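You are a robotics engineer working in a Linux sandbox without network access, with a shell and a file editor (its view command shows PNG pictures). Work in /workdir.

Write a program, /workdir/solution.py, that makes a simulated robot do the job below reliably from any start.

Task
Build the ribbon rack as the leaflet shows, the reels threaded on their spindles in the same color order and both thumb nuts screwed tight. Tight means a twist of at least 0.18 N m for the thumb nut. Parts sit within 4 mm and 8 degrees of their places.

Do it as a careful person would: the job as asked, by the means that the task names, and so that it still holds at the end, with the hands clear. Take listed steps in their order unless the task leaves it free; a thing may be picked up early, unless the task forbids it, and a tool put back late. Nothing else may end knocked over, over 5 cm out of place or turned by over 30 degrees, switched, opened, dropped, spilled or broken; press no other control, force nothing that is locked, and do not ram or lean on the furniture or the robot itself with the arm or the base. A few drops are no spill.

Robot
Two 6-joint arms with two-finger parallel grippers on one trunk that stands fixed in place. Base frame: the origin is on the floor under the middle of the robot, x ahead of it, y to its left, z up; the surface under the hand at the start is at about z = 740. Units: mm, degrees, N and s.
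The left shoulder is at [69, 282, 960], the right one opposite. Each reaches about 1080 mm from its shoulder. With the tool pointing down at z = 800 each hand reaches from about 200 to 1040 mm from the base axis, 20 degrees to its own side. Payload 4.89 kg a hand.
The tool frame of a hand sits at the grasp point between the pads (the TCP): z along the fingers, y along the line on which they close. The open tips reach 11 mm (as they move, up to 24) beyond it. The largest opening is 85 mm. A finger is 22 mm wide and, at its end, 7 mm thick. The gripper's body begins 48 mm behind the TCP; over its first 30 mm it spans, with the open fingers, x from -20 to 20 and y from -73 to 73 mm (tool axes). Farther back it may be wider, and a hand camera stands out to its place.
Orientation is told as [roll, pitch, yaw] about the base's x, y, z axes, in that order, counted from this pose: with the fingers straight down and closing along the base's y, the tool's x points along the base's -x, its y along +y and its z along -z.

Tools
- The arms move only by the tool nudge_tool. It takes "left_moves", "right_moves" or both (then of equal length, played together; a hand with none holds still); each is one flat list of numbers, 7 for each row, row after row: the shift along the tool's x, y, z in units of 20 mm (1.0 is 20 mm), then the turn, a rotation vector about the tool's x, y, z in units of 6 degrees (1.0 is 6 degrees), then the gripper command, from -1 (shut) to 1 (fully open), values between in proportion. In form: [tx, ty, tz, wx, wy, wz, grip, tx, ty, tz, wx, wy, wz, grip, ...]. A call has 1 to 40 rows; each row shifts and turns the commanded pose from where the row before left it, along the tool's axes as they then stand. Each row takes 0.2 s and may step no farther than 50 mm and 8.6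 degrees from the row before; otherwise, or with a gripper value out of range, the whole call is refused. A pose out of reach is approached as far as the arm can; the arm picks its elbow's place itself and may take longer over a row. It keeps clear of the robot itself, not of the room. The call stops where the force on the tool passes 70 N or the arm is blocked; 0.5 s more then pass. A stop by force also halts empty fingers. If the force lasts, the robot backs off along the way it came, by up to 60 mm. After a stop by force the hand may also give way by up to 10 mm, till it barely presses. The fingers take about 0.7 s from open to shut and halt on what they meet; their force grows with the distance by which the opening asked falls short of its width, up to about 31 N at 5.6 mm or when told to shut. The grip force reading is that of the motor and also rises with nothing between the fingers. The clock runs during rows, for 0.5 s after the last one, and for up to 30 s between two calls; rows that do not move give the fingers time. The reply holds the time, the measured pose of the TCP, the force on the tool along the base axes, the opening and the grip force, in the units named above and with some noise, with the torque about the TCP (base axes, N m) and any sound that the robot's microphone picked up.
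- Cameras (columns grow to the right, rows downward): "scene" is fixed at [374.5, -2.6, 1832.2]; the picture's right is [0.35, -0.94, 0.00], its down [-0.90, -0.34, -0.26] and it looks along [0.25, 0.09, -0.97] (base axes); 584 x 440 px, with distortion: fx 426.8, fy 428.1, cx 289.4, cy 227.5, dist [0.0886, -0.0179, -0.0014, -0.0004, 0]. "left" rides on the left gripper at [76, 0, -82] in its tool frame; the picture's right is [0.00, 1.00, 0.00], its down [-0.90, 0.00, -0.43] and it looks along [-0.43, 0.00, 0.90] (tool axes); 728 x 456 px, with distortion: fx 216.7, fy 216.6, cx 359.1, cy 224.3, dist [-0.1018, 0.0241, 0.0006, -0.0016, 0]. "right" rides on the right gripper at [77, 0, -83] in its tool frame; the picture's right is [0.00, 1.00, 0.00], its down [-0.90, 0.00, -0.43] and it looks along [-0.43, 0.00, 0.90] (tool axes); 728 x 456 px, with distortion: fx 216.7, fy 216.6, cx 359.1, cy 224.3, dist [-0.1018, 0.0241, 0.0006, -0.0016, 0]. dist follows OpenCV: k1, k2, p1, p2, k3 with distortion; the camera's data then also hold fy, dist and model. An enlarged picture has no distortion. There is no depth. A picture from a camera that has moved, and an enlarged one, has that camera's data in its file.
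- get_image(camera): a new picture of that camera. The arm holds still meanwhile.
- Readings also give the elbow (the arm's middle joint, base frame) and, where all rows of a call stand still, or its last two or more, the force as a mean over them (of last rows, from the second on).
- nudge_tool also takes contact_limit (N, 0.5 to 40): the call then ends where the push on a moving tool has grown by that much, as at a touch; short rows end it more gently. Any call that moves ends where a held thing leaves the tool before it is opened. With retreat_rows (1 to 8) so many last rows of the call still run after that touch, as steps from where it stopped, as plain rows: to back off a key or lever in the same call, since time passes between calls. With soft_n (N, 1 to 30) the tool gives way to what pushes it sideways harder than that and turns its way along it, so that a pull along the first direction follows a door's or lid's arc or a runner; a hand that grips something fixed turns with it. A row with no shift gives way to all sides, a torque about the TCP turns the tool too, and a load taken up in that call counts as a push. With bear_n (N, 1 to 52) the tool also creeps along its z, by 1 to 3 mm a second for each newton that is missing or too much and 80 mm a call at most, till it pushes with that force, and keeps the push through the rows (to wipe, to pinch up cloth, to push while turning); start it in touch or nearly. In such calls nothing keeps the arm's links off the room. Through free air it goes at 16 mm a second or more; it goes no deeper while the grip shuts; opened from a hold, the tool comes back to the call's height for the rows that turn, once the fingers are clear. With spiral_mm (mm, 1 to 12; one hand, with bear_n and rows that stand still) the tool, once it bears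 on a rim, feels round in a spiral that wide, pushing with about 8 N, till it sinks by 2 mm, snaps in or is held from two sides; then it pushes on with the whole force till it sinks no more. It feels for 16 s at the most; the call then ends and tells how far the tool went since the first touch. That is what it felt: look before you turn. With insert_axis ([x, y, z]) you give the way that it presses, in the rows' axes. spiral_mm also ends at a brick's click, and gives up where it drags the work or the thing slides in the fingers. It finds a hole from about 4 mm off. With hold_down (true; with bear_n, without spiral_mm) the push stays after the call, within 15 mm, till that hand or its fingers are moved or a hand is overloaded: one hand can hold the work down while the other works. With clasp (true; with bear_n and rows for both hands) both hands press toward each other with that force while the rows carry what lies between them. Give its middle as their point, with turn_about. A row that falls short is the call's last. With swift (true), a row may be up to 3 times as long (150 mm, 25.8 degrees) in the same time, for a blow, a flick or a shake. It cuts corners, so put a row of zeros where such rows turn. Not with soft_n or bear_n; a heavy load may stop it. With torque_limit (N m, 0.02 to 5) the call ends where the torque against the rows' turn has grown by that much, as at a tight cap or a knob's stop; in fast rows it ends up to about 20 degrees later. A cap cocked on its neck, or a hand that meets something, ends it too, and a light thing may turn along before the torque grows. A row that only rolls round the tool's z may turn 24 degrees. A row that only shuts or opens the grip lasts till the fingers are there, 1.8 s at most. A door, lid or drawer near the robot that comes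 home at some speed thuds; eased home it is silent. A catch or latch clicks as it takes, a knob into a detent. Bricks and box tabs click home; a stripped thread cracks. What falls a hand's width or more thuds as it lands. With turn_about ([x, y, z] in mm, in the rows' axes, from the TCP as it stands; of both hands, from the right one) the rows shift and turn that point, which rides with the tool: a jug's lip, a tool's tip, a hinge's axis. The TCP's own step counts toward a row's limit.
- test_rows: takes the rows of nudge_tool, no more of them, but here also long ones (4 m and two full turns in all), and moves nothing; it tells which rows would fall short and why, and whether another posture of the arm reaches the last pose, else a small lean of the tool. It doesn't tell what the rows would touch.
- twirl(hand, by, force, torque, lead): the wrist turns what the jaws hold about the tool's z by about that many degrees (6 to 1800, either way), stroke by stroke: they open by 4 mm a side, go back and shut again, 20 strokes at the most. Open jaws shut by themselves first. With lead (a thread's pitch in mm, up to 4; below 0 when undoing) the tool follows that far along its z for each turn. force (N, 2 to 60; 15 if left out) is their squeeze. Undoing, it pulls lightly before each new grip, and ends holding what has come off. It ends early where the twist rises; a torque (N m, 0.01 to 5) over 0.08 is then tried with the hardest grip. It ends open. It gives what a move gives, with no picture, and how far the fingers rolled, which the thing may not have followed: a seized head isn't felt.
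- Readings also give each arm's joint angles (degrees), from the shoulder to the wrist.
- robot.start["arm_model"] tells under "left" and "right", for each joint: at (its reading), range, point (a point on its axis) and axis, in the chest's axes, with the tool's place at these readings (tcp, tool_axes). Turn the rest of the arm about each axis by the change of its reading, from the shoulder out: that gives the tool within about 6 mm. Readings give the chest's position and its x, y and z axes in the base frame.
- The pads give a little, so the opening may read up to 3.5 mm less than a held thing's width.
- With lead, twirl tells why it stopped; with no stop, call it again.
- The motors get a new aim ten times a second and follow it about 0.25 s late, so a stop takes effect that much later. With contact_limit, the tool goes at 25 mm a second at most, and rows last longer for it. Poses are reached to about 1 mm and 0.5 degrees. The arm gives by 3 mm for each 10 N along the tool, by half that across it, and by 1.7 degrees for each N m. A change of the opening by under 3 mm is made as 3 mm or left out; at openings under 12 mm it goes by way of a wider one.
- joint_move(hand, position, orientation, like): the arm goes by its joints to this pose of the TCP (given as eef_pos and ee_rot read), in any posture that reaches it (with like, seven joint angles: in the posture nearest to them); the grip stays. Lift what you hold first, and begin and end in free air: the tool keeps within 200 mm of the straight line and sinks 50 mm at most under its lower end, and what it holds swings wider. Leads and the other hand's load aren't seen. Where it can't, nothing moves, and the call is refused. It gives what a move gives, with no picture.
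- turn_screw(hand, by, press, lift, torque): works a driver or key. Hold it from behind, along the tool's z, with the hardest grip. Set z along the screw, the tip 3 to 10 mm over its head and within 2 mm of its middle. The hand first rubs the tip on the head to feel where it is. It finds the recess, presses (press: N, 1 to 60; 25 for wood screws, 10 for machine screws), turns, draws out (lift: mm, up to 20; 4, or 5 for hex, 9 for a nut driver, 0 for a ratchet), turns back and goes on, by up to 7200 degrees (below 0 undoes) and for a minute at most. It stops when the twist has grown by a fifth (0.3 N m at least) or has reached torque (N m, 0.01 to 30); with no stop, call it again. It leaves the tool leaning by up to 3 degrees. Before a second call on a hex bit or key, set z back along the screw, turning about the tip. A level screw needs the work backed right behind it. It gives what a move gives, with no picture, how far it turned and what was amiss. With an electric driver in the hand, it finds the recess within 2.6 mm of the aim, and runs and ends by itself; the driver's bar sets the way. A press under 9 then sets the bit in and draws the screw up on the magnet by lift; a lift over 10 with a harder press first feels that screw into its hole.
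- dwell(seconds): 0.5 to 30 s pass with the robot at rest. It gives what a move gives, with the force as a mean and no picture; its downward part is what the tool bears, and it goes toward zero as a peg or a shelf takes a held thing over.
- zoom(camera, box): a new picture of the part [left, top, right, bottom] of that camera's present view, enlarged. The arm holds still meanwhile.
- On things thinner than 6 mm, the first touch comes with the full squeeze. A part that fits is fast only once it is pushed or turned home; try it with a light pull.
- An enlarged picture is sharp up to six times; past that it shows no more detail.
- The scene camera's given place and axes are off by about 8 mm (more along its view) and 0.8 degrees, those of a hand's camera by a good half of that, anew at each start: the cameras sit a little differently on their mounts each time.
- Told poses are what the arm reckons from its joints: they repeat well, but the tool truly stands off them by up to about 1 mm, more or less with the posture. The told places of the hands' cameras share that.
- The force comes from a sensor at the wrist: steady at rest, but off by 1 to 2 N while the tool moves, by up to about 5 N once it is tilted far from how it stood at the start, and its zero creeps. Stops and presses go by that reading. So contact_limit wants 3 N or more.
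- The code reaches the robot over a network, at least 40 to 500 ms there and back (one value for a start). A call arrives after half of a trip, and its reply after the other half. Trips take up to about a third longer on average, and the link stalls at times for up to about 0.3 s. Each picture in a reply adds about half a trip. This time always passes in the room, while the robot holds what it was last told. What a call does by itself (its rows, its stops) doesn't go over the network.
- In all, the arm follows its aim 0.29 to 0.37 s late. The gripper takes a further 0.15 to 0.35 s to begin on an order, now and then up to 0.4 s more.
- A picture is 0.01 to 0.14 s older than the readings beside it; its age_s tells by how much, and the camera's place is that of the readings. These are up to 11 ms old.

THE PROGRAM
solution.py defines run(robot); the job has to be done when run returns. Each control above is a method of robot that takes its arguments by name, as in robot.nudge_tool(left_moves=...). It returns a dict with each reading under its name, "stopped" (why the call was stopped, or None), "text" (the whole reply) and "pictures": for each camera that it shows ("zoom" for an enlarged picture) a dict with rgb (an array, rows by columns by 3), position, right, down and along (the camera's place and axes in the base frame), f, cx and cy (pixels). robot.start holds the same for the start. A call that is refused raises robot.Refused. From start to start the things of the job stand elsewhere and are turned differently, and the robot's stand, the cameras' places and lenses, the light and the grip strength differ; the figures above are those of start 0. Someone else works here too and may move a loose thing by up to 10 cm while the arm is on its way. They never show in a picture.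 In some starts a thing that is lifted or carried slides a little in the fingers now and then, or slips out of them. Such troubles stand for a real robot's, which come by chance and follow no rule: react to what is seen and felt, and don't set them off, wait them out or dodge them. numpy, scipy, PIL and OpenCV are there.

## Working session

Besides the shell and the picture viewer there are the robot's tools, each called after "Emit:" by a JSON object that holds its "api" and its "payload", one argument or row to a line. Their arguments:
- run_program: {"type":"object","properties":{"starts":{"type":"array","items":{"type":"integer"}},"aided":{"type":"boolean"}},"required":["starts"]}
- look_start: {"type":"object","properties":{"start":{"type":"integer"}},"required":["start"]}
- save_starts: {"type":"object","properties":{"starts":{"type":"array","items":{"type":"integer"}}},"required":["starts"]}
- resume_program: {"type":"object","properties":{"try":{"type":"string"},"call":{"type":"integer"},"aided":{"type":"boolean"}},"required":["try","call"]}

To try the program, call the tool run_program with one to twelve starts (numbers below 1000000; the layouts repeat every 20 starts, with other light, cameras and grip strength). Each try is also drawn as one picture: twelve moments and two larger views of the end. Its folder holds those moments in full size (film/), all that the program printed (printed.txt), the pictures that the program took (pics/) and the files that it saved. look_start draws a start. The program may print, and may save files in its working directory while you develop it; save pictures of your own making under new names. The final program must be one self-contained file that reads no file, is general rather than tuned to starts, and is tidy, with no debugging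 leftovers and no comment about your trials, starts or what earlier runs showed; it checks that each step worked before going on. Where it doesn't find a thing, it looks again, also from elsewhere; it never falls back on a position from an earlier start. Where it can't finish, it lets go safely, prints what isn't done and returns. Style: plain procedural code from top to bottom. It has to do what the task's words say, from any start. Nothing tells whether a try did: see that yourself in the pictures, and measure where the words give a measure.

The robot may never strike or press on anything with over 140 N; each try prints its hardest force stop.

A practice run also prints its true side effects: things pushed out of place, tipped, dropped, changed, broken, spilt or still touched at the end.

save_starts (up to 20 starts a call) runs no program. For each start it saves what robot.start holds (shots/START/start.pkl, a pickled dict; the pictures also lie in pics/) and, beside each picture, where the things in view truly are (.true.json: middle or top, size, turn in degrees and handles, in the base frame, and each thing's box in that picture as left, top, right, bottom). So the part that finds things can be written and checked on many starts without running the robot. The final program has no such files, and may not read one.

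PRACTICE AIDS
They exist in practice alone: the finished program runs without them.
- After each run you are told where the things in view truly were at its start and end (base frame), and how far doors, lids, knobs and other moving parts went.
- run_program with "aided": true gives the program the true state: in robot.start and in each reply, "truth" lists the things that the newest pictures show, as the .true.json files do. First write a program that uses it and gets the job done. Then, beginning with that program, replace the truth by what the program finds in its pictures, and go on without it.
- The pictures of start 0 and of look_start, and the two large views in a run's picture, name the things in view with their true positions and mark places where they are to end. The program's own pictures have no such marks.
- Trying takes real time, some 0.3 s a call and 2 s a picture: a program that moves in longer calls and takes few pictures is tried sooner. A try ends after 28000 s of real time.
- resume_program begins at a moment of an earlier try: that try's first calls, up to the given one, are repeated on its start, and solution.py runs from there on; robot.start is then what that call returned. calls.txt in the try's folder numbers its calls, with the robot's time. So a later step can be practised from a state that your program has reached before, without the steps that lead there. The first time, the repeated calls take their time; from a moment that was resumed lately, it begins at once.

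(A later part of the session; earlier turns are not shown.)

```bash
cd /workdir && cat src/[0-4]*.py
```

```text
"""Builds the ribbon rack of the leaflet: sides, two loaded spindles, keeper strips, thumb nuts, guide hoop.

Lengths are in mm, angles in degrees, forces in N; poses are 4x4 matrices in the robot's base frame.
"""
from itertools import product

import cv2
import numpy as np
from scipy.optimize import least_squares, linear_sum_assignment
from scipy.spatial.transform import Rotation


# ---------------------------------------------------------------- geometry

def frame(position=(0, 0, 0), turn=(0, 0, 0)):
    """A 4x4 pose from a position and a rotation vector in degrees."""
    T = np.eye(4)
    T[:3, :3] = cv2.Rodrigues(np.radians(np.array(turn, float)))[0]
    T[:3, 3] = position
    return T


def shift(x=0.0, y=0.0, z=0.0):
    return frame((x, y, z))


def spin(x=0.0, y=0.0, z=0.0):
    return frame(turn=(x, y, z))


def about(point, turn):
    """A turn about this point."""
    return frame(point, turn) @ frame(-np.asarray(point))


def inverse(T):
    return np.linalg.inv(T)


def apply(T, points):
    return np.asarray(points, float) @ T[:3, :3].T + T[:3, 3]


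def turn_of(T):
    """The rotation vector of a pose, in degrees."""
    return np.degrees(Rotation.from_matrix(T[:3, :3]).as_rotvec())


def yaw_of(T):
    return np.degrees(np.arctan2(T[1, 0], T[0, 0]))


def unit(v):
    return v / np.maximum(np.linalg.norm(v, axis=-1, keepdims=True), 1e-9)


def distance(A, B):
    return np.linalg.norm(A[:3, 3] - B[:3, 3])


def turned_onto(a, b):
    """The least rotation that takes direction a to direction b."""
    axis = np.cross(a, b)
    return frame(turn=unit(axis) * np.degrees(np.arctan2(np.linalg.norm(axis), np.dot(a, b))))


def hand_pose(position, yaw=0.0, pitch=0.0):
    """A tool pose that points down; a positive pitch leans its tip toward its camera's side."""
    return frame(position, (0, 0, yaw)) @ spin(y=pitch + 180)


# ---------------------------------------------------------------- the shapes of the kit's parts

def make_shape(boxes=(), rods=(), lines=(), rings=(), wires=(), spacing=2.0, round_about=None):
    """Solids (boxes: two corners; rods: axis, centre, radius, half length) and the edges that show on them
    (lines: two ends; rings: axis, centre, radius; wires, which show their flanks: two ends, radius)."""
    rods = [(axis, np.array(centre, float), radius, half) for axis, centre, radius, half in rods]
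    flanked = [(centre - half * np.eye(3)[axis], centre + half * np.eye(3)[axis], radius)
               for axis, centre, radius, half in rods]
    return {"boxes": [(np.minimum(a, b).astype(float), np.maximum(a, b).astype(float)) for a, b in boxes],
            "rods": rods, "wires": flanked + list(wires),
            "lines": [(np.array(a, float), np.array(b, float)) for a, b in lines],
            "rings": [(axis, np.array(centre, float), radius) for axis, centre, radius in rings],
            "spacing": spacing, "free": np.array([True] * 3 + [axis != round_about for axis in range(3)])}


def rectangle(x0, x1, y0, y1, z):
    corners = [(x0, y0, z), (x1, y0, z), (x1, y1, z), (x0, y1, z)]
    return list(zip(corners, corners[1:] + corners[:1]))


def uprights(x0, x1, y0, y1, z0, z1):
    return [((x, y, z0), (x, y, z1)) for x in (x0, x1) for y in (y0, y1)]


def gripper_shape(gap):
    """The gripper at this opening, in its tool frame."""
    half, tip = gap / 2, tip_depth(gap)
    boxes = [((-20, -40, -80), (20, 40, -48)), ((-40, -45, -240), (40, 45, -78))]
    for s in (-1, 1):
        boxes += [((-11, s * half, tip - 38), (11, s * (half + 7.5), tip - 1)),
                  ((-13, s * (half + 3), tip - 48), (13, s * (half + 16), tip - 22)),
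                  ((-14, s * (half + 3), tip - 62), (14, s * (half + 30), tip - 38))]
        for k in np.linspace(0, 1, 4):
            y, z = 13 + k * (half - 5), -50 + k * (tip + 3)
            boxes.append(((-19.5, s * (y - 4), z - 10), (19.5, s * (y + 7), z + 7)))
    return make_shape(boxes)


def gripper_points(gap):
    """Points throughout the gripper and its camera."""
    camera = ((55, -24, -115), (102, 24, -68))
    points = [(x, s * (gap / 2 + y), tip_depth(gap)) for x in (-5, 0, 5) for y in (0, 7.5) for s in (-1, 1)]
    for box in gripper_shape(gap)["boxes"] + [camera]:
        points += product(*(np.linspace(low, high, min(int((high - low) / 8) + 2, 6)) for low, high in zip(*box)))
    return np.array(points)


def tip_depth(gap):
    """How far the fingertips reach beyond the TCP at this opening."""
    return -32.6 + np.sqrt(57.2 ** 2 - (gap / 2 - 5.4) ** 2)


def side_shape():
    """A slotted side, chamfered at its slots; the origin is on its top, under the stud."""
    boxes = [((-57.8, -7.9, -72), (57.8, 7.9, -24))]
    lines = rectangle(-57.8, 57.8, -7.9, 7.9, -72) + uprights(-57.8, 57.8, -7.9, 7.9, -72, 0)
    for x0, x1 in ((-57.8, -41.3), (-30.6, 30.6), (41.3, 57.8)):
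        top0, top1 = x0 + 2 * (x0 > -50), x1 - 2 * (x1 < 50)
        boxes += [((x0, -7.9, -25), (x1, 7.9, -2)), ((top0, -7.9, -3), (top1, 7.9, 0))]
        lines += rectangle(top0, top1, -7.9, 7.9, 0)
    for x0, x1 in ((-41.3, -30.6), (30.6, 41.3)):
        lines += rectangle(x0, x1, -7.9, 7.9, -2)[1::2] + uprights(x0, x1, -7.9, 7.9, -24, -2)
    return make_shape(boxes, [(2, (0, 0, 9), 2.9, 9)], lines)


def stud_shape():
    """What shows of a side's stud above the keeper strip, in the side's frame."""
    return make_shape(rods=[(2, (0, 0, 13.5), 2.9, 4)], rings=[(2, (0, 0, 18), 2.5)], spacing=0.7, round_about=2)


def keeper_shape():
    """A keeper strip with its two feet; the origin is on its top, in the hole."""
    boxes = [((-57.9, -7.9, -9), (57.9, 7.9, 0))]
    lines = rectangle(-57.9, 57.9, -7.9, 7.9, 0) + rectangle(-57.9, 57.9, -7.9, 7.9, -9)
    lines += uprights(-57.9, 57.9, -7.9, 7.9, -9, 0)
    for x0, x1 in ((-40.5, -31.5), (31.5, 40.5)):
        boxes.append(((x0, -7, -15.5), (x1, 7, -8)))
        lines += rectangle(x0, x1, -7, 7, -15.5) + uprights(x0, x1, -7, 7, -15.5, -9)
    return make_shape(boxes, lines=lines, rings=[(2, (0, 0, 0), 3.6), (2, (0, 0, -9), 3.6)])


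def spindle_shape():
    """A spindle along x, with its collar in the middle and its tapered ends."""
    rods = [(0, (0, 0, 0), 4.5, 81), (0, (0, 0, 0), 8.9, 13)]
    rings = [(0, (s * x, 0, 0), radius) for s in (-1, 1) for x, radius in ((13, 8.9), (86, 2.9))]
    return make_shape(rods=rods, rings=rings, round_about=0)


def hoop_shape():
    """The guide hoop; the origin is in the middle of its bar, which runs along x."""
    angles = np.radians([0, 30, 60, 90])
    bend = np.stack([40 + 8 * np.sin(angles), 0 * angles, 8 * np.cos(angles) - 8], 1)
    wires = [(a * (s, 1, 1), b * (s, 1, 1), 3) for a, b in zip(bend, bend[1:]) for s in (-1, 1)]
    rods = [(0, (0, 0, 0), 3, 40), (2, (-48, 0, -29), 3, 21), (2, (48, 0, -29), 3, 21)]
    return make_shape(rods=rods, wires=wires, spacing=1.5)


def reel_shape():
    """A reel; the origin is in the middle of one face."""
    rings = [(2, (0, 0, z), radius) for z in (0, -22) for radius in (6, 15, 25, 28)]
    return make_shape(rods=[(2, (0, 0, -11), 27.2, 11)], rings=rings, spacing=3.0, round_about=2)


def nut_shape():
    """A thumb nut; the origin is in the middle of its top, and its boss is underneath."""
    rings = [(2, (0, 0, z), radius) for z, radius in ((0, 3.8), (0, 12.4), (-9.4, 12.8), (-13.8, 7), (-14, 3.8))]
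    return make_shape(rods=[(2, (0, 0, -5), 12.7, 4.5), (2, (0, 0, -7), 6.9, 6.8)], rings=rings, spacing=1.2,
                      round_about=2)


def base_shape():
    """The base; the origin is in the middle of its top, and the hoop's holes lie toward -x."""
    lines = rectangle(-87.5, 87.5, -98, 98, 0)
    for s in (-1, 1):
        lines += rectangle(-45.1, 72.1, s * 60.5, s * 77.5, 0)
    return make_shape([((-87.5, -98, -22), (87.5, 98, 0))], lines=lines,
                      rings=[(2, (-72.5, s * 48, 0), 3.6) for s in (-1, 1)], spacing=2.0)


SHAPES = {"base": base_shape(), "side": side_shape(), "spindle": spindle_shape(), "reel": reel_shape(),
          "keeper": keeper_shape(), "nut": nut_shape(), "hoop": hoop_shape(),
          "stud": stud_shape()}

# The leaflet: the colours on each spindle from left to right.
COLOUR_ORDER = {"back": ("blue", "purple", "pink", "black"), "front": ("red", "orange", "yellow", "green")}

# Each ribbon's red, green and blue as shares of its reel's white.
RIBBONS = {"blue": (0.28, 0.48, 0.88), "purple": (0.51, 0.34, 0.77), "pink": (0.98, 0.64, 0.82),
           "black": (0.22, 0.22, 0.23), "red": (0.82, 0.26, 0.29), "orange": (0.96, 0.58, 0.23),
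           "yellow": (0.98, 0.88, 0.29), "green": (0.31, 0.66, 0.39)}

# Places in the base's frame, and in a side's frame.
SIDE_PLACES = {"left": shift(13.5, 69, 54), "right": shift(13.5, -69, 54)}
SPINDLE_PLACES = {"back": frame((49.5, 0, 34.5), (0, 0, 90)), "front": frame((-22.5, 0, 34.5), (0, 0, 90))}
HOOP_PLACE = frame((-72.5, 0, 32), (0, 0, 90))
KEEPER_PLACE = shift(z=9)
NUT_PLACE = shift(z=23)
RACK_HEIGHT = 58

# The turn from a spindle's frame to that of a reel before its -x end.
OUTWARD = spin(y=-90)

# The turns after which a long part and a round one look the same.
EITHER_WAY = [np.eye(4), spin(z=180)]
ANY_WAY = [spin(z=yaw) for yaw in range(0, 360, 15)]

# How a part is gripped, by the turn about its x that the hand comes from (0: from its top):
# its width, the opening that goes round it, and where the fingertips go.
GRIPS = {"side": {0: (16, 30, (0, 0, -32)), -90: (72, 83, (48, -6, -36))},
         "keeper": {0: (16, 25, (0, 0, -8)), -90: (15.5, 26, (39, -6, -7.7)), 180: (16, 26, (26, 0, -1.5))},
         "hoop": {0: (6, 20, (0, 0, -8)), -90: (6, 20, (31, -2.5, 0))},
         "nut": {0: (26, 35, (0, 0, -9)), -90: (26, 35, (0, -5, -4.7)), 180: (26, 35, (0, 0, -1.5))},
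         "reel": {0: (56, 67, (0, 0, -16)), -90: (56, 67, (0, -9, -11))},
         "spindle": {0: (18, 30, (0, 0, -12))}}

# Where else along a long part the fingers can hold it.
SPARE_SPOTS = {"side": (-48, -20, 20, 48), "keeper": range(-48, 49, 16), "hoop": range(-30, 31, 15),
               "spindle": (-45, -27, 0, 27, 45)}

# How a part may rest, the usual way first: its attitude, the height over the mat at which its outline is
# sought, the band of heights that this outline spans, and the turns to try.
ALL_ROUND, HALF_ROUND, COARSELY = range(0, 360, 4), range(0, 180, 4), range(0, 360, 30)
STANCES = {
    "reel": [(np.eye(4), 22, 1.5, [0]), (shift(y=-11) @ spin(x=90), 28, 30, range(0, 180, 8)),
             (spin(x=28), 32, 20, COARSELY)],
    "nut": [(np.eye(4), 14, 1.5, [0]), (shift(z=-9.4) @ spin(x=180), 9.4, 1.5, [0]),
            (shift(y=-7) @ spin(x=90), 13, 15, range(0, 360, 12)), (spin(x=35), 12, 20, COARSELY)],
    "side": [(np.eye(4), 72, 1.5, HALF_ROUND), (shift(0, -36, -8) @ spin(x=90), 16, 1.5, ALL_ROUND)],
    "spindle": [(np.eye(4), 17, 1.5, range(0, 180, 2)), (np.eye(4), 9, 1.5, range(0, 180, 2))],
    "hoop": [(np.eye(4), 50, 1.5, range(0, 180, 3)), (shift(y=-25) @ spin(x=90), 3, 1.5, ALL_ROUND)],
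    "keeper": [(np.eye(4), 15.5, 1.5, HALF_ROUND), (shift(0, -8, -8) @ spin(x=90), 16, 1.5, ALL_ROUND),
               (shift(z=-9) @ spin(x=180), 9, 1.5, HALF_ROUND)],
}

# How unsure the shifts and turns of a resting part are, if it is level, if it leans and if it leans steeply.
LEVEL, LEANING, STEEP = (3, 3, 0.4, 0.3, 0.3, 2), (3, 3, 4, 6, 5, 2), (6, 6, 9, 20, 20, 6)

# The holders that the sides, the spindles and the hoop come in, in these parts' frames.
HOLDERS = {"side": make_shape([((-42, -15, -72), (42, 15, -59))]),
           "spindle": make_shape([((s * 49, -14, -17), (s * 61, 14, 3)) for s in (-1, 1)]),
           "hoop": make_shape([((-63, -11, -50), (63, 11, -33))])}

# The twist (N m) to which the thumb nuts are screwed down, and how many setbacks in a row end the job.
TIGHTENING = 0.25
PATIENCE = 10

# How far apart the two arms may reckon one and the same place.
ARMS_APART = 1.5

# The rough height of the mat on the table; it is measured once the base is found.
MAT_HEIGHT = 748.0

# How far to the right of the base's middle a forearm may go without nearing the wall.
ELBOW_ROOM = 570

# Where to look for parts, from the base's middle: at first with each hand, and then for a part that is missing.
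FIRST_SPOTS = {"right": [(-90, 0), (-90, -200), (-90, -400), (110, -310)], "left": [(-90, 200), (-90, 380)]}
SEARCH_SPOTS = [(x, y) for x in (-90, -200, 110) for y in (-400, -200, 0, 200, 400)] + [(0, 520)]


# ---------------------------------------------------------------- fitting shapes to pictures

# The brightness from which a picture's colours and edges are lost in glare.
WASHED_OUT = 222


def project(view, points):
    """Pixels of base-frame points."""
    p = apply(inverse(view["pose"]), points)
    xy = p[..., :2] / np.maximum(p[..., 2:], 1.0)
    x, y = np.clip(xy[..., 0], -3, 3), np.clip(xy[..., 1], -3, 3)
    k1, k2, p1, p2 = view["dist"][:4]
    r2 = x * x + y * y
    radial = 1 + k1 * r2 + k2 * r2 * r2
    u = x * radial + 2 * p1 * x * y + p2 * (r2 + 2 * x * x)
    v = y * radial + p1 * (r2 + 2 * y * y) + 2 * p2 * x * y
    return np.stack([view["cx"] + view["f"] * u, view["cy"] + view["fy"] * v], -1)


def in_picture(view, pixels, margin):
    height, width = view["image"].shape[:2]
    return np.all((pixels >= margin) & (pixels < np.array([width, height]) - 1 - margin), axis=-1)


def sample(view, pixels):
    """Colours at an array (rows, columns, 2) of pixels."""
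    return cv2.remap(view["image"], pixels.astype(np.float32), None, cv2.INTER_LINEAR,
                     borderMode=cv2.BORDER_REPLICATE)


def hidden(shape, points, eye, grow):
    """Which of the points the shape, grown by so much, hides from the eye (all in the shape's frame)."""
    ray = eye - points
    ray[np.abs(ray) < 1e-6] = 1e-6
    result = np.zeros(len(points), bool)
    for low, high in shape["boxes"]:
        a, b = (low - grow - points) / ray, (high + grow - points) / ray
        result |= np.maximum(np.minimum(a, b).max(1), 0) < np.minimum(np.maximum(a, b).min(1), 1)
    for axis, centre, radius, half in shape["rods"]:
        across = np.arange(3) != axis
        p, d = (points - centre)[:, across], ray[:, across]
        dd, pd = (d * d).sum(1), (p * d).sum(1)
        root = np.sqrt(np.maximum(pd * pd - dd * ((p * p).sum(1) - (radius + grow) ** 2), 0))
        a, b = [(centre[axis] + s * (half + grow) - points[:, axis]) / ray[:, axis] for s in (-1, 1)]
        enter = np.max([(-pd - root) / dd, np.minimum(a, b), np.zeros(len(p))], axis=0)
        leave = np.min([(-pd + root) / dd, np.maximum(a, b), np.ones(len(p))], axis=0)
        result |= enter < leave
    return result


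def outline(shape, eye, spacing):
    """Points and directions along the edges that the shape shows to the eye, in the shape's frame."""
    lines = list(shape["lines"])
    for a, b, radius in shape["wires"]:
        along = unit(b - a)
        toward = eye - a - along * (along @ (eye - a))
        cosine = radius / max(np.linalg.norm(toward), 1.05 * radius)
< truncated lines 329-456 >
...e"])

    def moved(q):
        six = np.zeros(6)
        six[free] = q
        return pose @ frame(six[:3], six[3:])

    q, hits = solve(lambda q: [(view, shape, moved(q)) for view in views], np.array(spread, float)[free],
                    reach, blockers)
    return moved(q), np.concatenate(hits).mean()


# ---------------------------------------------------------------- searching a picture for a shape

# The size of a cell in a picture that is laid flat.
GRID = 1.25


def tint(view, colour):
    """How much redder than green, and greener than blue, a colour is than the mat."""
    return -np.diff(np.log(colour + 5) - world["mat colour"][view["hand"]], axis=-1)


def plan_view(view, height, centre, size, brass):
    """The picture laid flat at this height; returns its edges (weaker off brass, if asked) and its corner's place."""
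    count = 4 * int(size / GRID / 2)
    corner = np.array([centre[0] - count * GRID / 2, centre[1] - count * GRID / 2, height])
    rows, columns = np.mgrid[:count, :count]
    points = corner + GRID * np.stack([columns, rows, 0 * rows], -1)
    pixels = project(view, points)
    coarse = points[::4, ::4].reshape(-1, 3)
    clear = ~behind(view, coarse, (), 3.0) & (apply(inverse(view["pose"]), coarse)[:, 2] > 20)
    clear = np.kron(clear.reshape(count // 4, -1), np.ones((4, 4))) * in_picture(view, pixels, 2)
    colours = sample(view, pixels)
    if brass:
        clear *= np.clip(5 * cv2.dilate(tint(view, colours)[..., 1], np.ones((5, 5))) - 1.6, 0.55, 1)
    flat = np.log(colours + 25)
    slope = cv2.Sobel(flat, -1, 1, 0, scale=1 / 8) + 1j * cv2.Sobel(flat, -1, 0, 1, scale=1 / 8)
    doubled = (slope ** 2).sum(2)
    edges = doubled / (np.abs(doubled) + 0.035 ** 2) * clear
    return [part.astype(np.float32) for part in (edges.real, edges.imag)], corner


def search(view, shape, stance, height, centre, size, yaws, band=1.5):
    """The best places (score, pose) for the shape as the stance turns it, by its edges within a band at this height."""
    edges, corner = plan_view(view, height, centre, size, shape is SHAPES["hoop"])
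    eye = view["pose"][:3, 3] - (*centre[:2], height) if band > 2 else np.array([0.01, 0.02, 3000])
    scores = []
    for yaw in yaws:
        pose = spin(z=yaw) @ stance
        points, directions = outline(shape, apply(inverse(pose), eye), 1.0)
        points, ahead = apply(pose, points), apply(pose, points + directions)
        near = np.abs(points[:, 2]) < band
        points, ahead = ((eye + (p - eye) * eye[2] / (eye[2] - p[:, 2:])) @ [1, 1j, 0]
                         for p in (points[near], ahead[near]))
        level = np.abs(ahead - points) > 0.5
        cells, directions = np.rint(points[level] / GRID), (ahead - points)[level]
        half = int(np.abs(cells).max()) + 1
        stencil = np.zeros((2 * half + 1, 2 * half + 1), complex)
        np.add.at(stencil, (cells.imag.astype(int) + half, cells.real.astype(int) + half),
                  -(directions / np.abs(directions)) ** 2 / len(cells))
        scores.append(sum(cv2.filter2D(field, -1, part.astype(np.float32), borderType=cv2.BORDER_CONSTANT)
                          for field, part in zip(edges, (stencil.real, stencil.imag))))
    best, which = np.max(scores, 0), np.argmax(scores, 0)
    rows, columns = np.nonzero((best == cv2.dilate(best, np.ones((17, 17)))) & (best > 0.25))
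    order = np.argsort(-best[rows, columns])[:80]
    return [(best[r, c], frame(corner + GRID * np.array([c, r, 0]), (0, 0, yaws[which[r, c]])) @ stance)
            for r, c in zip(rows[order], columns[order])]


def colour_at(view, pose, points):
    """The median colour at these points of a thing, or None if they are out of sight."""
    points = apply(pose, points)
    pixels = project(view, points)
    seen = in_picture(view, pixels, 1) & ~behind(view, points, (), 1.0)
    return np.median(sample(view, pixels[seen][None])[0], 0) if seen.any() else None


def circle(radius, z=0.0):
    angle = np.linspace(0, 2 * np.pi, 36, endpoint=False)
    return np.stack([radius * np.cos(angle), radius * np.sin(angle), z + 0 * angle], 1)


# ---------------------------------------------------------------- the robot

HANDS = ("left", "right")
OTHER = {"left": "right", "right": "left"}
SIGN = {"left": 1, "right": -1}
world = {}


class Setback(Exception):
    """A step went wrong and can be tried again; the weight tells how much patience that costs."""

    def __init__(self, message, weight=1):
        super().__init__(message)
        self.weight = weight


def command(name, **arguments):
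    """Calls one of the robot's controls and keeps its readings."""
    try:
        reply = getattr(world["robot"], name)(**arguments)
    except world["robot"].Refused as refusal:
        raise Setback(f"{name} was refused: {refusal}")
    if "left_eef_pos" in reply:
        world["reading"] = reply
    return reply


def read_pose(hand):
    pose = frame(world["reading"][hand + "_eef_pos"])
    pose[:3, :3] = Rotation.from_euler("xyz", world["reading"][hand + "_ee_rot"], degrees=True).as_matrix()
    return pose @ spin(y=180)


def read_gap(hand):
    return world["reading"][hand + "_finger_gap"]


def arm_state(hand, pose):
    """For a tool pose: the arm's heading, its forearm's end from the shoulder, the tool's lean and its roll."""
    wrist = apply(pose, (0, 0, -242)) - world["shoulder"][hand]
    heading = np.arctan2(wrist[1], wrist[0]) + SIGN[hand] * np.arcsin(min(1, 134 / np.hypot(*wrist[:2])))
    normal = np.array([-np.sin(heading), np.cos(heading), 0])
    forearm = wrist - 100 * unit(np.cross(pose[:3, 2], normal))
    lean = turned_onto((0, 0, -1), pose[:3, 2])
    roll = (yaw_of(inverse(lean) @ pose @ spin(y=180)) - np.degrees(heading) + 180) % 360 - 180
    return np.degrees(heading), forearm - normal * (forearm @ normal), turn_of(lean), roll


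def stretch(hand, pose):
    return np.linalg.norm(arm_state(hand, pose)[1])


def wrist_roll(hand, pose):
    return abs(arm_state(hand, pose)[3])


def reachable(hand, *poses):
    """Whether the arm gets to all these poses, with its wrist bent and its forearm clear of the wall on the right."""
    for pose in poses:
        heading, forearm, _, roll = arm_state(hand, pose)
        if not (230 < np.linalg.norm(forearm) < 808 and abs(roll) < 160 and abs((spin(z=-heading) @ pose)[1, 2]) < 0.94
                and world["shoulder"][hand][1] + forearm[1] > world["fence"]):
            return False
    return True


def between(hand, start, end, step, turn, ease):
    """Poses along a straight line; the wrist rolls the way round that its joint allows."""
    (heading0, _, lean0, roll0), (heading1, _, lean1, roll1) = arm_state(hand, start), arm_state(hand, end)

    def pose_at(k):
        yaw = (1 - k) * (heading0 + roll0) + k * (heading1 + roll1)
        return frame((1 - k) * start[:3, 3] + k * end[:3, 3], (1 - k) * lean0 + k * lean1) @ hand_pose((0, 0, 0), yaw)

    swing = max(np.linalg.norm(turn_of(inverse(pose_at(k)) @ pose_at(k + 0.02))) for k in (0, 0.5, 0.98)) / 0.02
    ramp = 2 if ease else 0
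    count = int(np.ceil(max(distance(start, end) / step, swing / turn, 1) - 1e-6)) + ramp
    speeds = np.minimum(np.minimum(np.arange(count), np.arange(count)[::-1]) + 1, ramp + 1)
    return [pose_at(k) for k in np.cumsum(speeds) / speeds.sum()]


def lose(hand):
    """Notes that the hand's part has fallen, and where to look for it first."""
    part, world["held"][hand] = world["held"][hand], None
    below = (read_pose(hand) @ part["grip"])[:2, 3] - part["pose"][:2, 3]
    world["things"].append(dict(part, pose=shift(*below) @ part["pose"], views=[], score=1.0))
    world["fallen"] = [middle_of(world["things"][-1])]
    raise Setback(f"the {part['kind']} slipped out of the {hand} hand")


def lag(hand):
    """How far the hand is from its commanded pose, with a degree counted as 3 mm."""
    error = inverse(world["aim"][hand]) @ read_pose(hand)
    return max(np.linalg.norm(error[:3, 3]), 3 * np.linalg.norm(turn_of(error)))


def rows_for(hand, poses):
    """The rows that lead from the hand's commanded pose through these poses."""
    steps = [inverse(before) @ after for before, after in zip([world["aim"][hand], *poses], poses)]
    grip = world["opening"][hand] / 42.5 - 1
    return {hand + "_moves": [float(x) for step in steps for x in (*step[:3, 3] / 20, *turn_of(step) / 6, grip)]}


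def path(hand, waypoints, step, turn, ease):
    """Poses along straight lines from the hand's commanded pose through the waypoints."""
    return [pose for start, end in zip([world["aim"][hand], *waypoints], waypoints)
            for pose in between(hand, start, end, step, turn, ease)]


def can_follow(hand, *waypoints):
    """Whether the robot reckons that the hand could go through these poses."""
    rows = rows_for(hand, path(hand, waypoints, 150, 20, ease=False))
    return "fall short" not in command("test_rows", **rows)["text"]


def play(hand, poses, **options):
    """Sends the hand through these poses, one a row. Returns why it was stopped, or None."""
    for first in range(0, len(poses), 40):
        batch = poses[first:first + 40]
        reply = command("nudge_tool", **rows_for(hand, batch), **options)
        stopped, world["aim"][hand] = reply["stopped"], batch[-1]
        if "out of reach" in reply["text"] and lag(hand) > 5:
            stopped = "it is out of reach"
        if stopped or "bear_n" in options:
            # A touch or a push changes the commanded position, but not the commanded attitude.
            world["aim"][hand] = frame((read_pose(hand) - batch[-1])[:3, 3]) @ batch[-1]
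            if not options or lag(hand) > 5:
                world["aim"][hand] = read_pose(hand)
        for holder, part in world["held"].items():
            if part and read_gap(holder) < max(part["gap"] - 5, part["gap"] / 3):
                lose(holder)
        if stopped:
            return stopped
    return None


def move(hand, *waypoints, step=40.0, turn=8.2, slack=5.0):
    """Moves through free air by way of these poses; the rows' drift is made up where it exceeds the slack."""
    stopped = play(hand, path(hand, waypoints, step, turn, ease=True) + [waypoints[-1]])
    if not stopped and lag(hand) > slack:
        force = np.linalg.norm(command("dwell", seconds=1.0)[hand + "_ft_force"])
        short = lag(hand)
        if short > slack and force > 8:
            stopped = "it presses on something"
        elif short > slack:
            world["aim"][hand] = read_pose(hand)
            stopped = "it fell short" if short > 15 else play(hand, path(hand, waypoints[-1:], 10, 4, ease=True))
    if stopped:
        raise Setback(f"the {hand} hand did not get there: {stopped}")


def at_height(hand, pose, z):
    """The pose raised to this height, and drawn toward the shoulder as far as the arm's reach asks."""
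    inward = unit((world["shoulder"][hand] - pose[:3, 3]) * [1, 1, 0])
    raised = [frame(k * inward + (0, 0, z - pose[2, 3])) @ pose for k in range(0, 100, 5)]
    return next((pose for pose in raised if stretch(hand, pose) < 810), raised[0])


def route(hand, goal, height):
    """Waypoints that lead up to this height at least, across, and down to the goal."""
    return [at_height(hand, pose, height) for pose in (world["aim"][hand], goal) if pose[2, 3] < height - 1] + [goal]


def travel(hand, goal, height, step=40.0):
    move(hand, *route(hand, goal, height), step=step, slack=2.5)


def feel(hand, goal, limit, step=4.0):
    """Moves straight to the goal, but stops at a touch. Returns how far it still is from the goal."""
    stopped = play(hand, path(hand, [goal], step, 2, ease=False), contact_limit=limit)
    return max(distance(read_pose(hand), goal), 0.01) if stopped else 0.0


def set_opening(hand, opening):
    world["opening"][hand] = float(np.clip(opening, 0, 85))
    play(hand, [world["aim"][hand]])


# ---------------------------------------------------------------- the hands' cameras

def take_picture(hand, box=None):
    """A view from the hand's camera, enlarged to the box if there is one."""
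    if box is None:
        picture = command("get_image", camera=hand)["pictures"][hand]
    else:
        picture = command("zoom", camera=hand, box=[int(x) for x in box])["pictures"]["zoom"]
    return make_view(hand, picture)


def make_view(hand, picture):
    """A picture with its camera's calibrated pose, and the tool's pose as the camera's place tells it."""
    told = frame(picture["position"])
    told[:3, :3] = Rotation.from_matrix(np.stack([picture[k] for k in ("right", "down", "along")], 1)).as_matrix()
    mounts = world["mounts"][hand]
    mounts.append(inverse(read_pose(hand)) @ told)
    world["mount"][hand] = frame(np.median([m[:3, 3] for m in mounts], 0), np.median([turn_of(m) for m in mounts], 0))
    tool = told @ inverse(world["mount"][hand])
    return {"image": cv2.GaussianBlur(picture["rgb"].astype(np.float32), (0, 0), 0.7),
            "pose": told @ world["correction"][hand], "tool": tool, "hand": hand,
            "f": picture["f"], "fy": picture.get("fy", picture["f"]), "cx": picture["cx"], "cy": picture["cy"],
            "dist": picture.get("dist", np.zeros(5)), "blockers": [(gripper_shape(read_gap(hand)), tool)]}


def close_up(hand, points, margin):
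    """An enlarged view that shows these base-frame points and a margin (mm) around them."""
    lens = dict(world["lens"][hand], pose=read_pose(hand) @ world["mount"][hand] @ world["correction"][hand])
    height, width = lens["image"].shape[:2]
    around = (np.reshape(points, (-1, 1, 3)) + margin * np.vstack([np.eye(3), -np.eye(3)])).reshape(-1, 3)
    pixels = np.clip(project(lens, around), 0, (width, height))
    half = np.array([width, height]) * np.clip((np.ptp(pixels, axis=0) / (width, height)).max(), 1 / 6, 0.8) / 2
    middle = np.clip((pixels.min(0) + pixels.max(0)) / 2, half, (width, height) - half)
    return take_picture(hand, [*(middle - half), *(middle + half)])


def looking_at(point, away, yaw=0.0, pitch=0.0, slant=10.0):
    """The tool pose from which the camera sees the point from that far, at a slant from the tool's direction."""
    turned = hand_pose((0, 0, 0), yaw, pitch)
    sight = np.array([-np.sin(np.radians(slant)), 0, np.cos(np.radians(slant))])
    return frame(point) @ turned @ inverse(frame(world["mount"]["left"][:3, 3] + away * sight))


def begin(robot):
    """Notes what the start tells about the arms and their cameras."""
    world.clear()
    start = robot.start
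    world.update(robot=robot, reading=start, mount={}, fence=-np.inf, mounts={hand: [] for hand in HANDS},
                 correction={hand: np.eye(4) for hand in HANDS})
    world["aim"] = {hand: read_pose(hand) for hand in HANDS}
    world["opening"] = {hand: 85.0 for hand in HANDS}
    world["shoulder"] = {hand: np.add(start["chest position"], start["arm_model"][hand]["point"][0]) for hand in HANDS}
    world["lens"] = {hand: make_view(hand, start["pictures"][hand]) for hand in HANDS}
```

```bash
cd /workdir && sed -n 55,200p src/30_vision.py
```

```text
    lines = list(shape["lines"])
    for a, b, radius in shape["wires"]:
        along = unit(b - a)
        toward = eye - a - along * (along @ (eye - a))
        cosine = radius / max(np.linalg.norm(toward), 1.05 * radius)
        for side in (-1, 1):
            flank = radius * (cosine * unit(toward) + side * np.sqrt(1 - cosine ** 2) * np.cross(along, unit(toward)))
            lines.append((a + flank, b + flank))
    points, directions = [], []
    for a, b in lines:
        count = max(2, int(3 * np.linalg.norm(b - a) ** 0.6 / spacing))
        points.append(a + np.outer((np.arange(count) + 1) / (count + 1), b - a))
        directions.append(np.tile(unit(b - a), (count, 1)))
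    for axis, centre, radius in shape["rings"]:
        angle = np.linspace(0, 2 * np.pi, max(16, int(2 * np.pi * radius / spacing)), endpoint=False)
        u, v = np.eye(3)[(axis + 1) % 3], np.eye(3)[(axis + 2) % 3]
        points.append(centre + radius * (np.outer(np.cos(angle), u) + np.outer(np.sin(angle), v)))
        directions.append(np.outer(-np.sin(angle), u) + np.outer(np.cos(angle), v))
    points, directions = np.vstack(points), np.vstack(directions)
    seen = ~hidden(shape, points, eye, -0.15)
    return points[seen], directions[seen]


def behind(view, points, blockers, grow):
    """Which base-frame points the camera's own gripper or the blockers (shape, pose) hide."""
    result = np.zeros(len(points), bool)
    for shape, pose in list(blockers) + view["blockers"]:
        back = inverse(pose)
        result |= hidden(shape, apply(back, points), apply(back, view["pose"][:3, 3]), grow)
    return result


def find_edges(view, shape, pose, reach, blockers=()):
    """For points on the shape's outline, the strongest picture edges within reach (mm) across it."""
    eye = apply(inverse(pose), view["pose"][:3, 3])
    points, directions = outline(shape, eye, shape["spacing"])
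    pixels = project(view, apply(pose, points))
    tangent = project(view, apply(pose, points + 0.1 * directions)) - pixels
    scale = view["f"] / np.maximum(apply(inverse(view["pose"]) @ pose, points)[:, 2], 1.0)
    usable = in_picture(view, pixels, 3) & (np.linalg.norm(tangent, axis=1) > 0.025 * scale) & (scale < 40)
    usable &= ~behind(view, apply(pose, points), blockers, 0.8)
    if not usable.any():
        return None
    points, pixels, tangent, scale = points[usable], pixels[usable], unit(tangent[usable]), scale[usable]
    normal = tangent[:, ::-1] * [1, -1]
    span = np.ceil(reach * np.median(scale)) + 2
    steps = np.arange(-span, span + 0.1, 0.5)
    across = pixels[:, None] + steps[:, None] * normal[:, None]
    profile = sum(sample(view, across + k * tangent[:, None]) for k in (-1.2, 0, 1.2)) / 3
    slope = np.linalg.norm(profile[:, 2:] - profile[:, :-2], axis=2)
    slope /= 0.4 + profile[:, 1:-1].max(2) / 160
    before, middle, after = slope[:, :-2], slope[:, 1:-1], slope[:, 2:]
    peak = np.where((middle > before) & (middle >= after) & (middle > 3.5), middle, 0)
    offset = steps[2:-2] + 0.25 * (after - before) / np.maximum(2 * middle - before - after, 1e-6)
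    best = np.argsort(-peak, axis=1)[:, :4]
    peak, offset = np.take_along_axis(peak, best, 1), np.take_along_axis(offset, best, 1)
    offset[peak <= 0.2 * peak[:, :1]] = 1e4
    return {"points": points, "pixels": pixels, "normal": normal, "offset": offset, "scale": scale,
            "washed out": profile[:, np.abs(steps) <= 1].min(axis=(1, 2)) > WASHED_OUT}


def edge_errors(edges, view, pose):
    """How far (mm) each outline point lies from each of its picture edges."""
    moved = ((project(view, apply(pose, edges["points"])) - edges["pixels"]) * edges["normal"]).sum(1)
    return (moved[:, None] - edges["offset"]) / edges["scale"][:, None]


def nearest(errors):
    return np.take_along_axis(errors, np.abs(errors).argmin(1)[:, None], 1)[:, 0]


def solve(arrange, spread, reach, blockers=()):
    """Finds the numbers q for which shapes fit their views best; arrange(q) lists (view, shape, pose).

    spread tells how far from zero each number is expected. Returns q and, for each entry of the list,
    which of its outline points lie on picture edges; several views may disagree a little."""
    q = np.zeros(len(spread))
    finest = 0.75 if len({id(view) for view, _, _ in arrange(q)}) > 1 else 0.5
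    for stage in (reach, max(reach / 2, 2 * finest), 2 * finest):
        scene = arrange(q)
        found = [find_edges(view, shape, pose, stage,
                            [*blockers, *(other[1:] for other in scene if other[0] is view and other[2] is not pose)])
                 for view, shape, pose in scene]
        if sum(len(edges["points"]) for edges in found if edges) < 20:
            return q, [np.zeros(1)] * len(scene)

        def errors_at(numbers):
            return np.vstack([edge_errors(edges, view, pose)
                              for edges, (view, _, pose) in zip(found, arrange(numbers)) if edges])

        errors = errors_at(q)
        slopes = np.stack([(errors_at(q + step) - errors)[:, 0] / 0.01 for step in 0.01 * np.eye(len(q))], 1)
        step = np.zeros(len(q))
        if stage == reach:
            step = best_jump(errors, slopes, np.array(spread), reach)
        for width in np.geomspace(max(stage / 2, finest), max(stage / 5, finest), 6):
            error = nearest(errors + (slopes @ step)[:, None])
            weight = np.maximum(1 - (error / width) ** 2, 0) ** 2 / width ** 2
            prior = 1 / np.square(spread)
            step -= np.linalg.solve(slopes.T @ (weight[:, None] * slopes) + np.diag(prior),
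                                    slopes.T @ (weight * error) + prior * (q + step))
        q = q + step
    return q, [agreement(edges, view, pose, finest) if edges else np.zeros(0)
               for edges, (view, _, pose) in zip(found, arrange(q))]


def agreement(edges, view, pose, tolerance):
    """For each outline point, 1 if it lies on a picture edge, else 0; part of 1 where glare hides any edge."""
    on_edge = np.abs(nearest(edge_errors(edges, view, pose))) < np.maximum(tolerance, 0.8 / edges["scale"])
    return np.maximum(on_edge, 0.7 * edges["washed out"])


def best_jump(errors, slopes, spread, reach):
    """A coarse search for the step that brings the most outline points onto picture edges."""
    random = np.random.default_rng(0)
    some = random.permutation(len(errors))[:200]
    errors, slopes = errors[some], slopes[some]
    size = np.minimum(spread, 0.5 * reach / np.maximum(np.abs(slopes).max(0), 1e-6))
    best = np.zeros((1, len(spread)))
    for narrow in (1.0, 0.5, 0.25):
        trials = np.vstack([best, np.repeat(best, 400 // len(best), 0)])
        trials[len(best):] += narrow * size * random.normal(size=trials[len(best):].shape)
        miss = np.abs(errors + (trials @ slopes.T)[:, :, None]).min(2)
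        score = np.exp(-(miss / (0.25 * reach * narrow)) ** 2).mean(1) - 0.003 * ((trials / spread) ** 2).sum(1)
        best = trials[np.argsort(-score)[:8]]
    return best[0]


def fit(views, shape, pose, spread, reach=4.0, blockers=()):
    """Refines a pose; spread: how unsure its shifts (mm) and turns (degrees) are, along the shape's axes.

    Returns the pose and the share of the outline that fits."""
    free = np.flatnonzero(spread * shape["free"])

    def moved(q):
        six = np.zeros(6)
        six[free] = q
        return pose @ frame(six[:3], six[3:])

    q, hits = solve(lambda q: [(view, shape, moved(q)) for view in views], np.array(spread, float)[free],
                    reach, blockers)
    return moved(q), np.concatenate(hits).mean()
```

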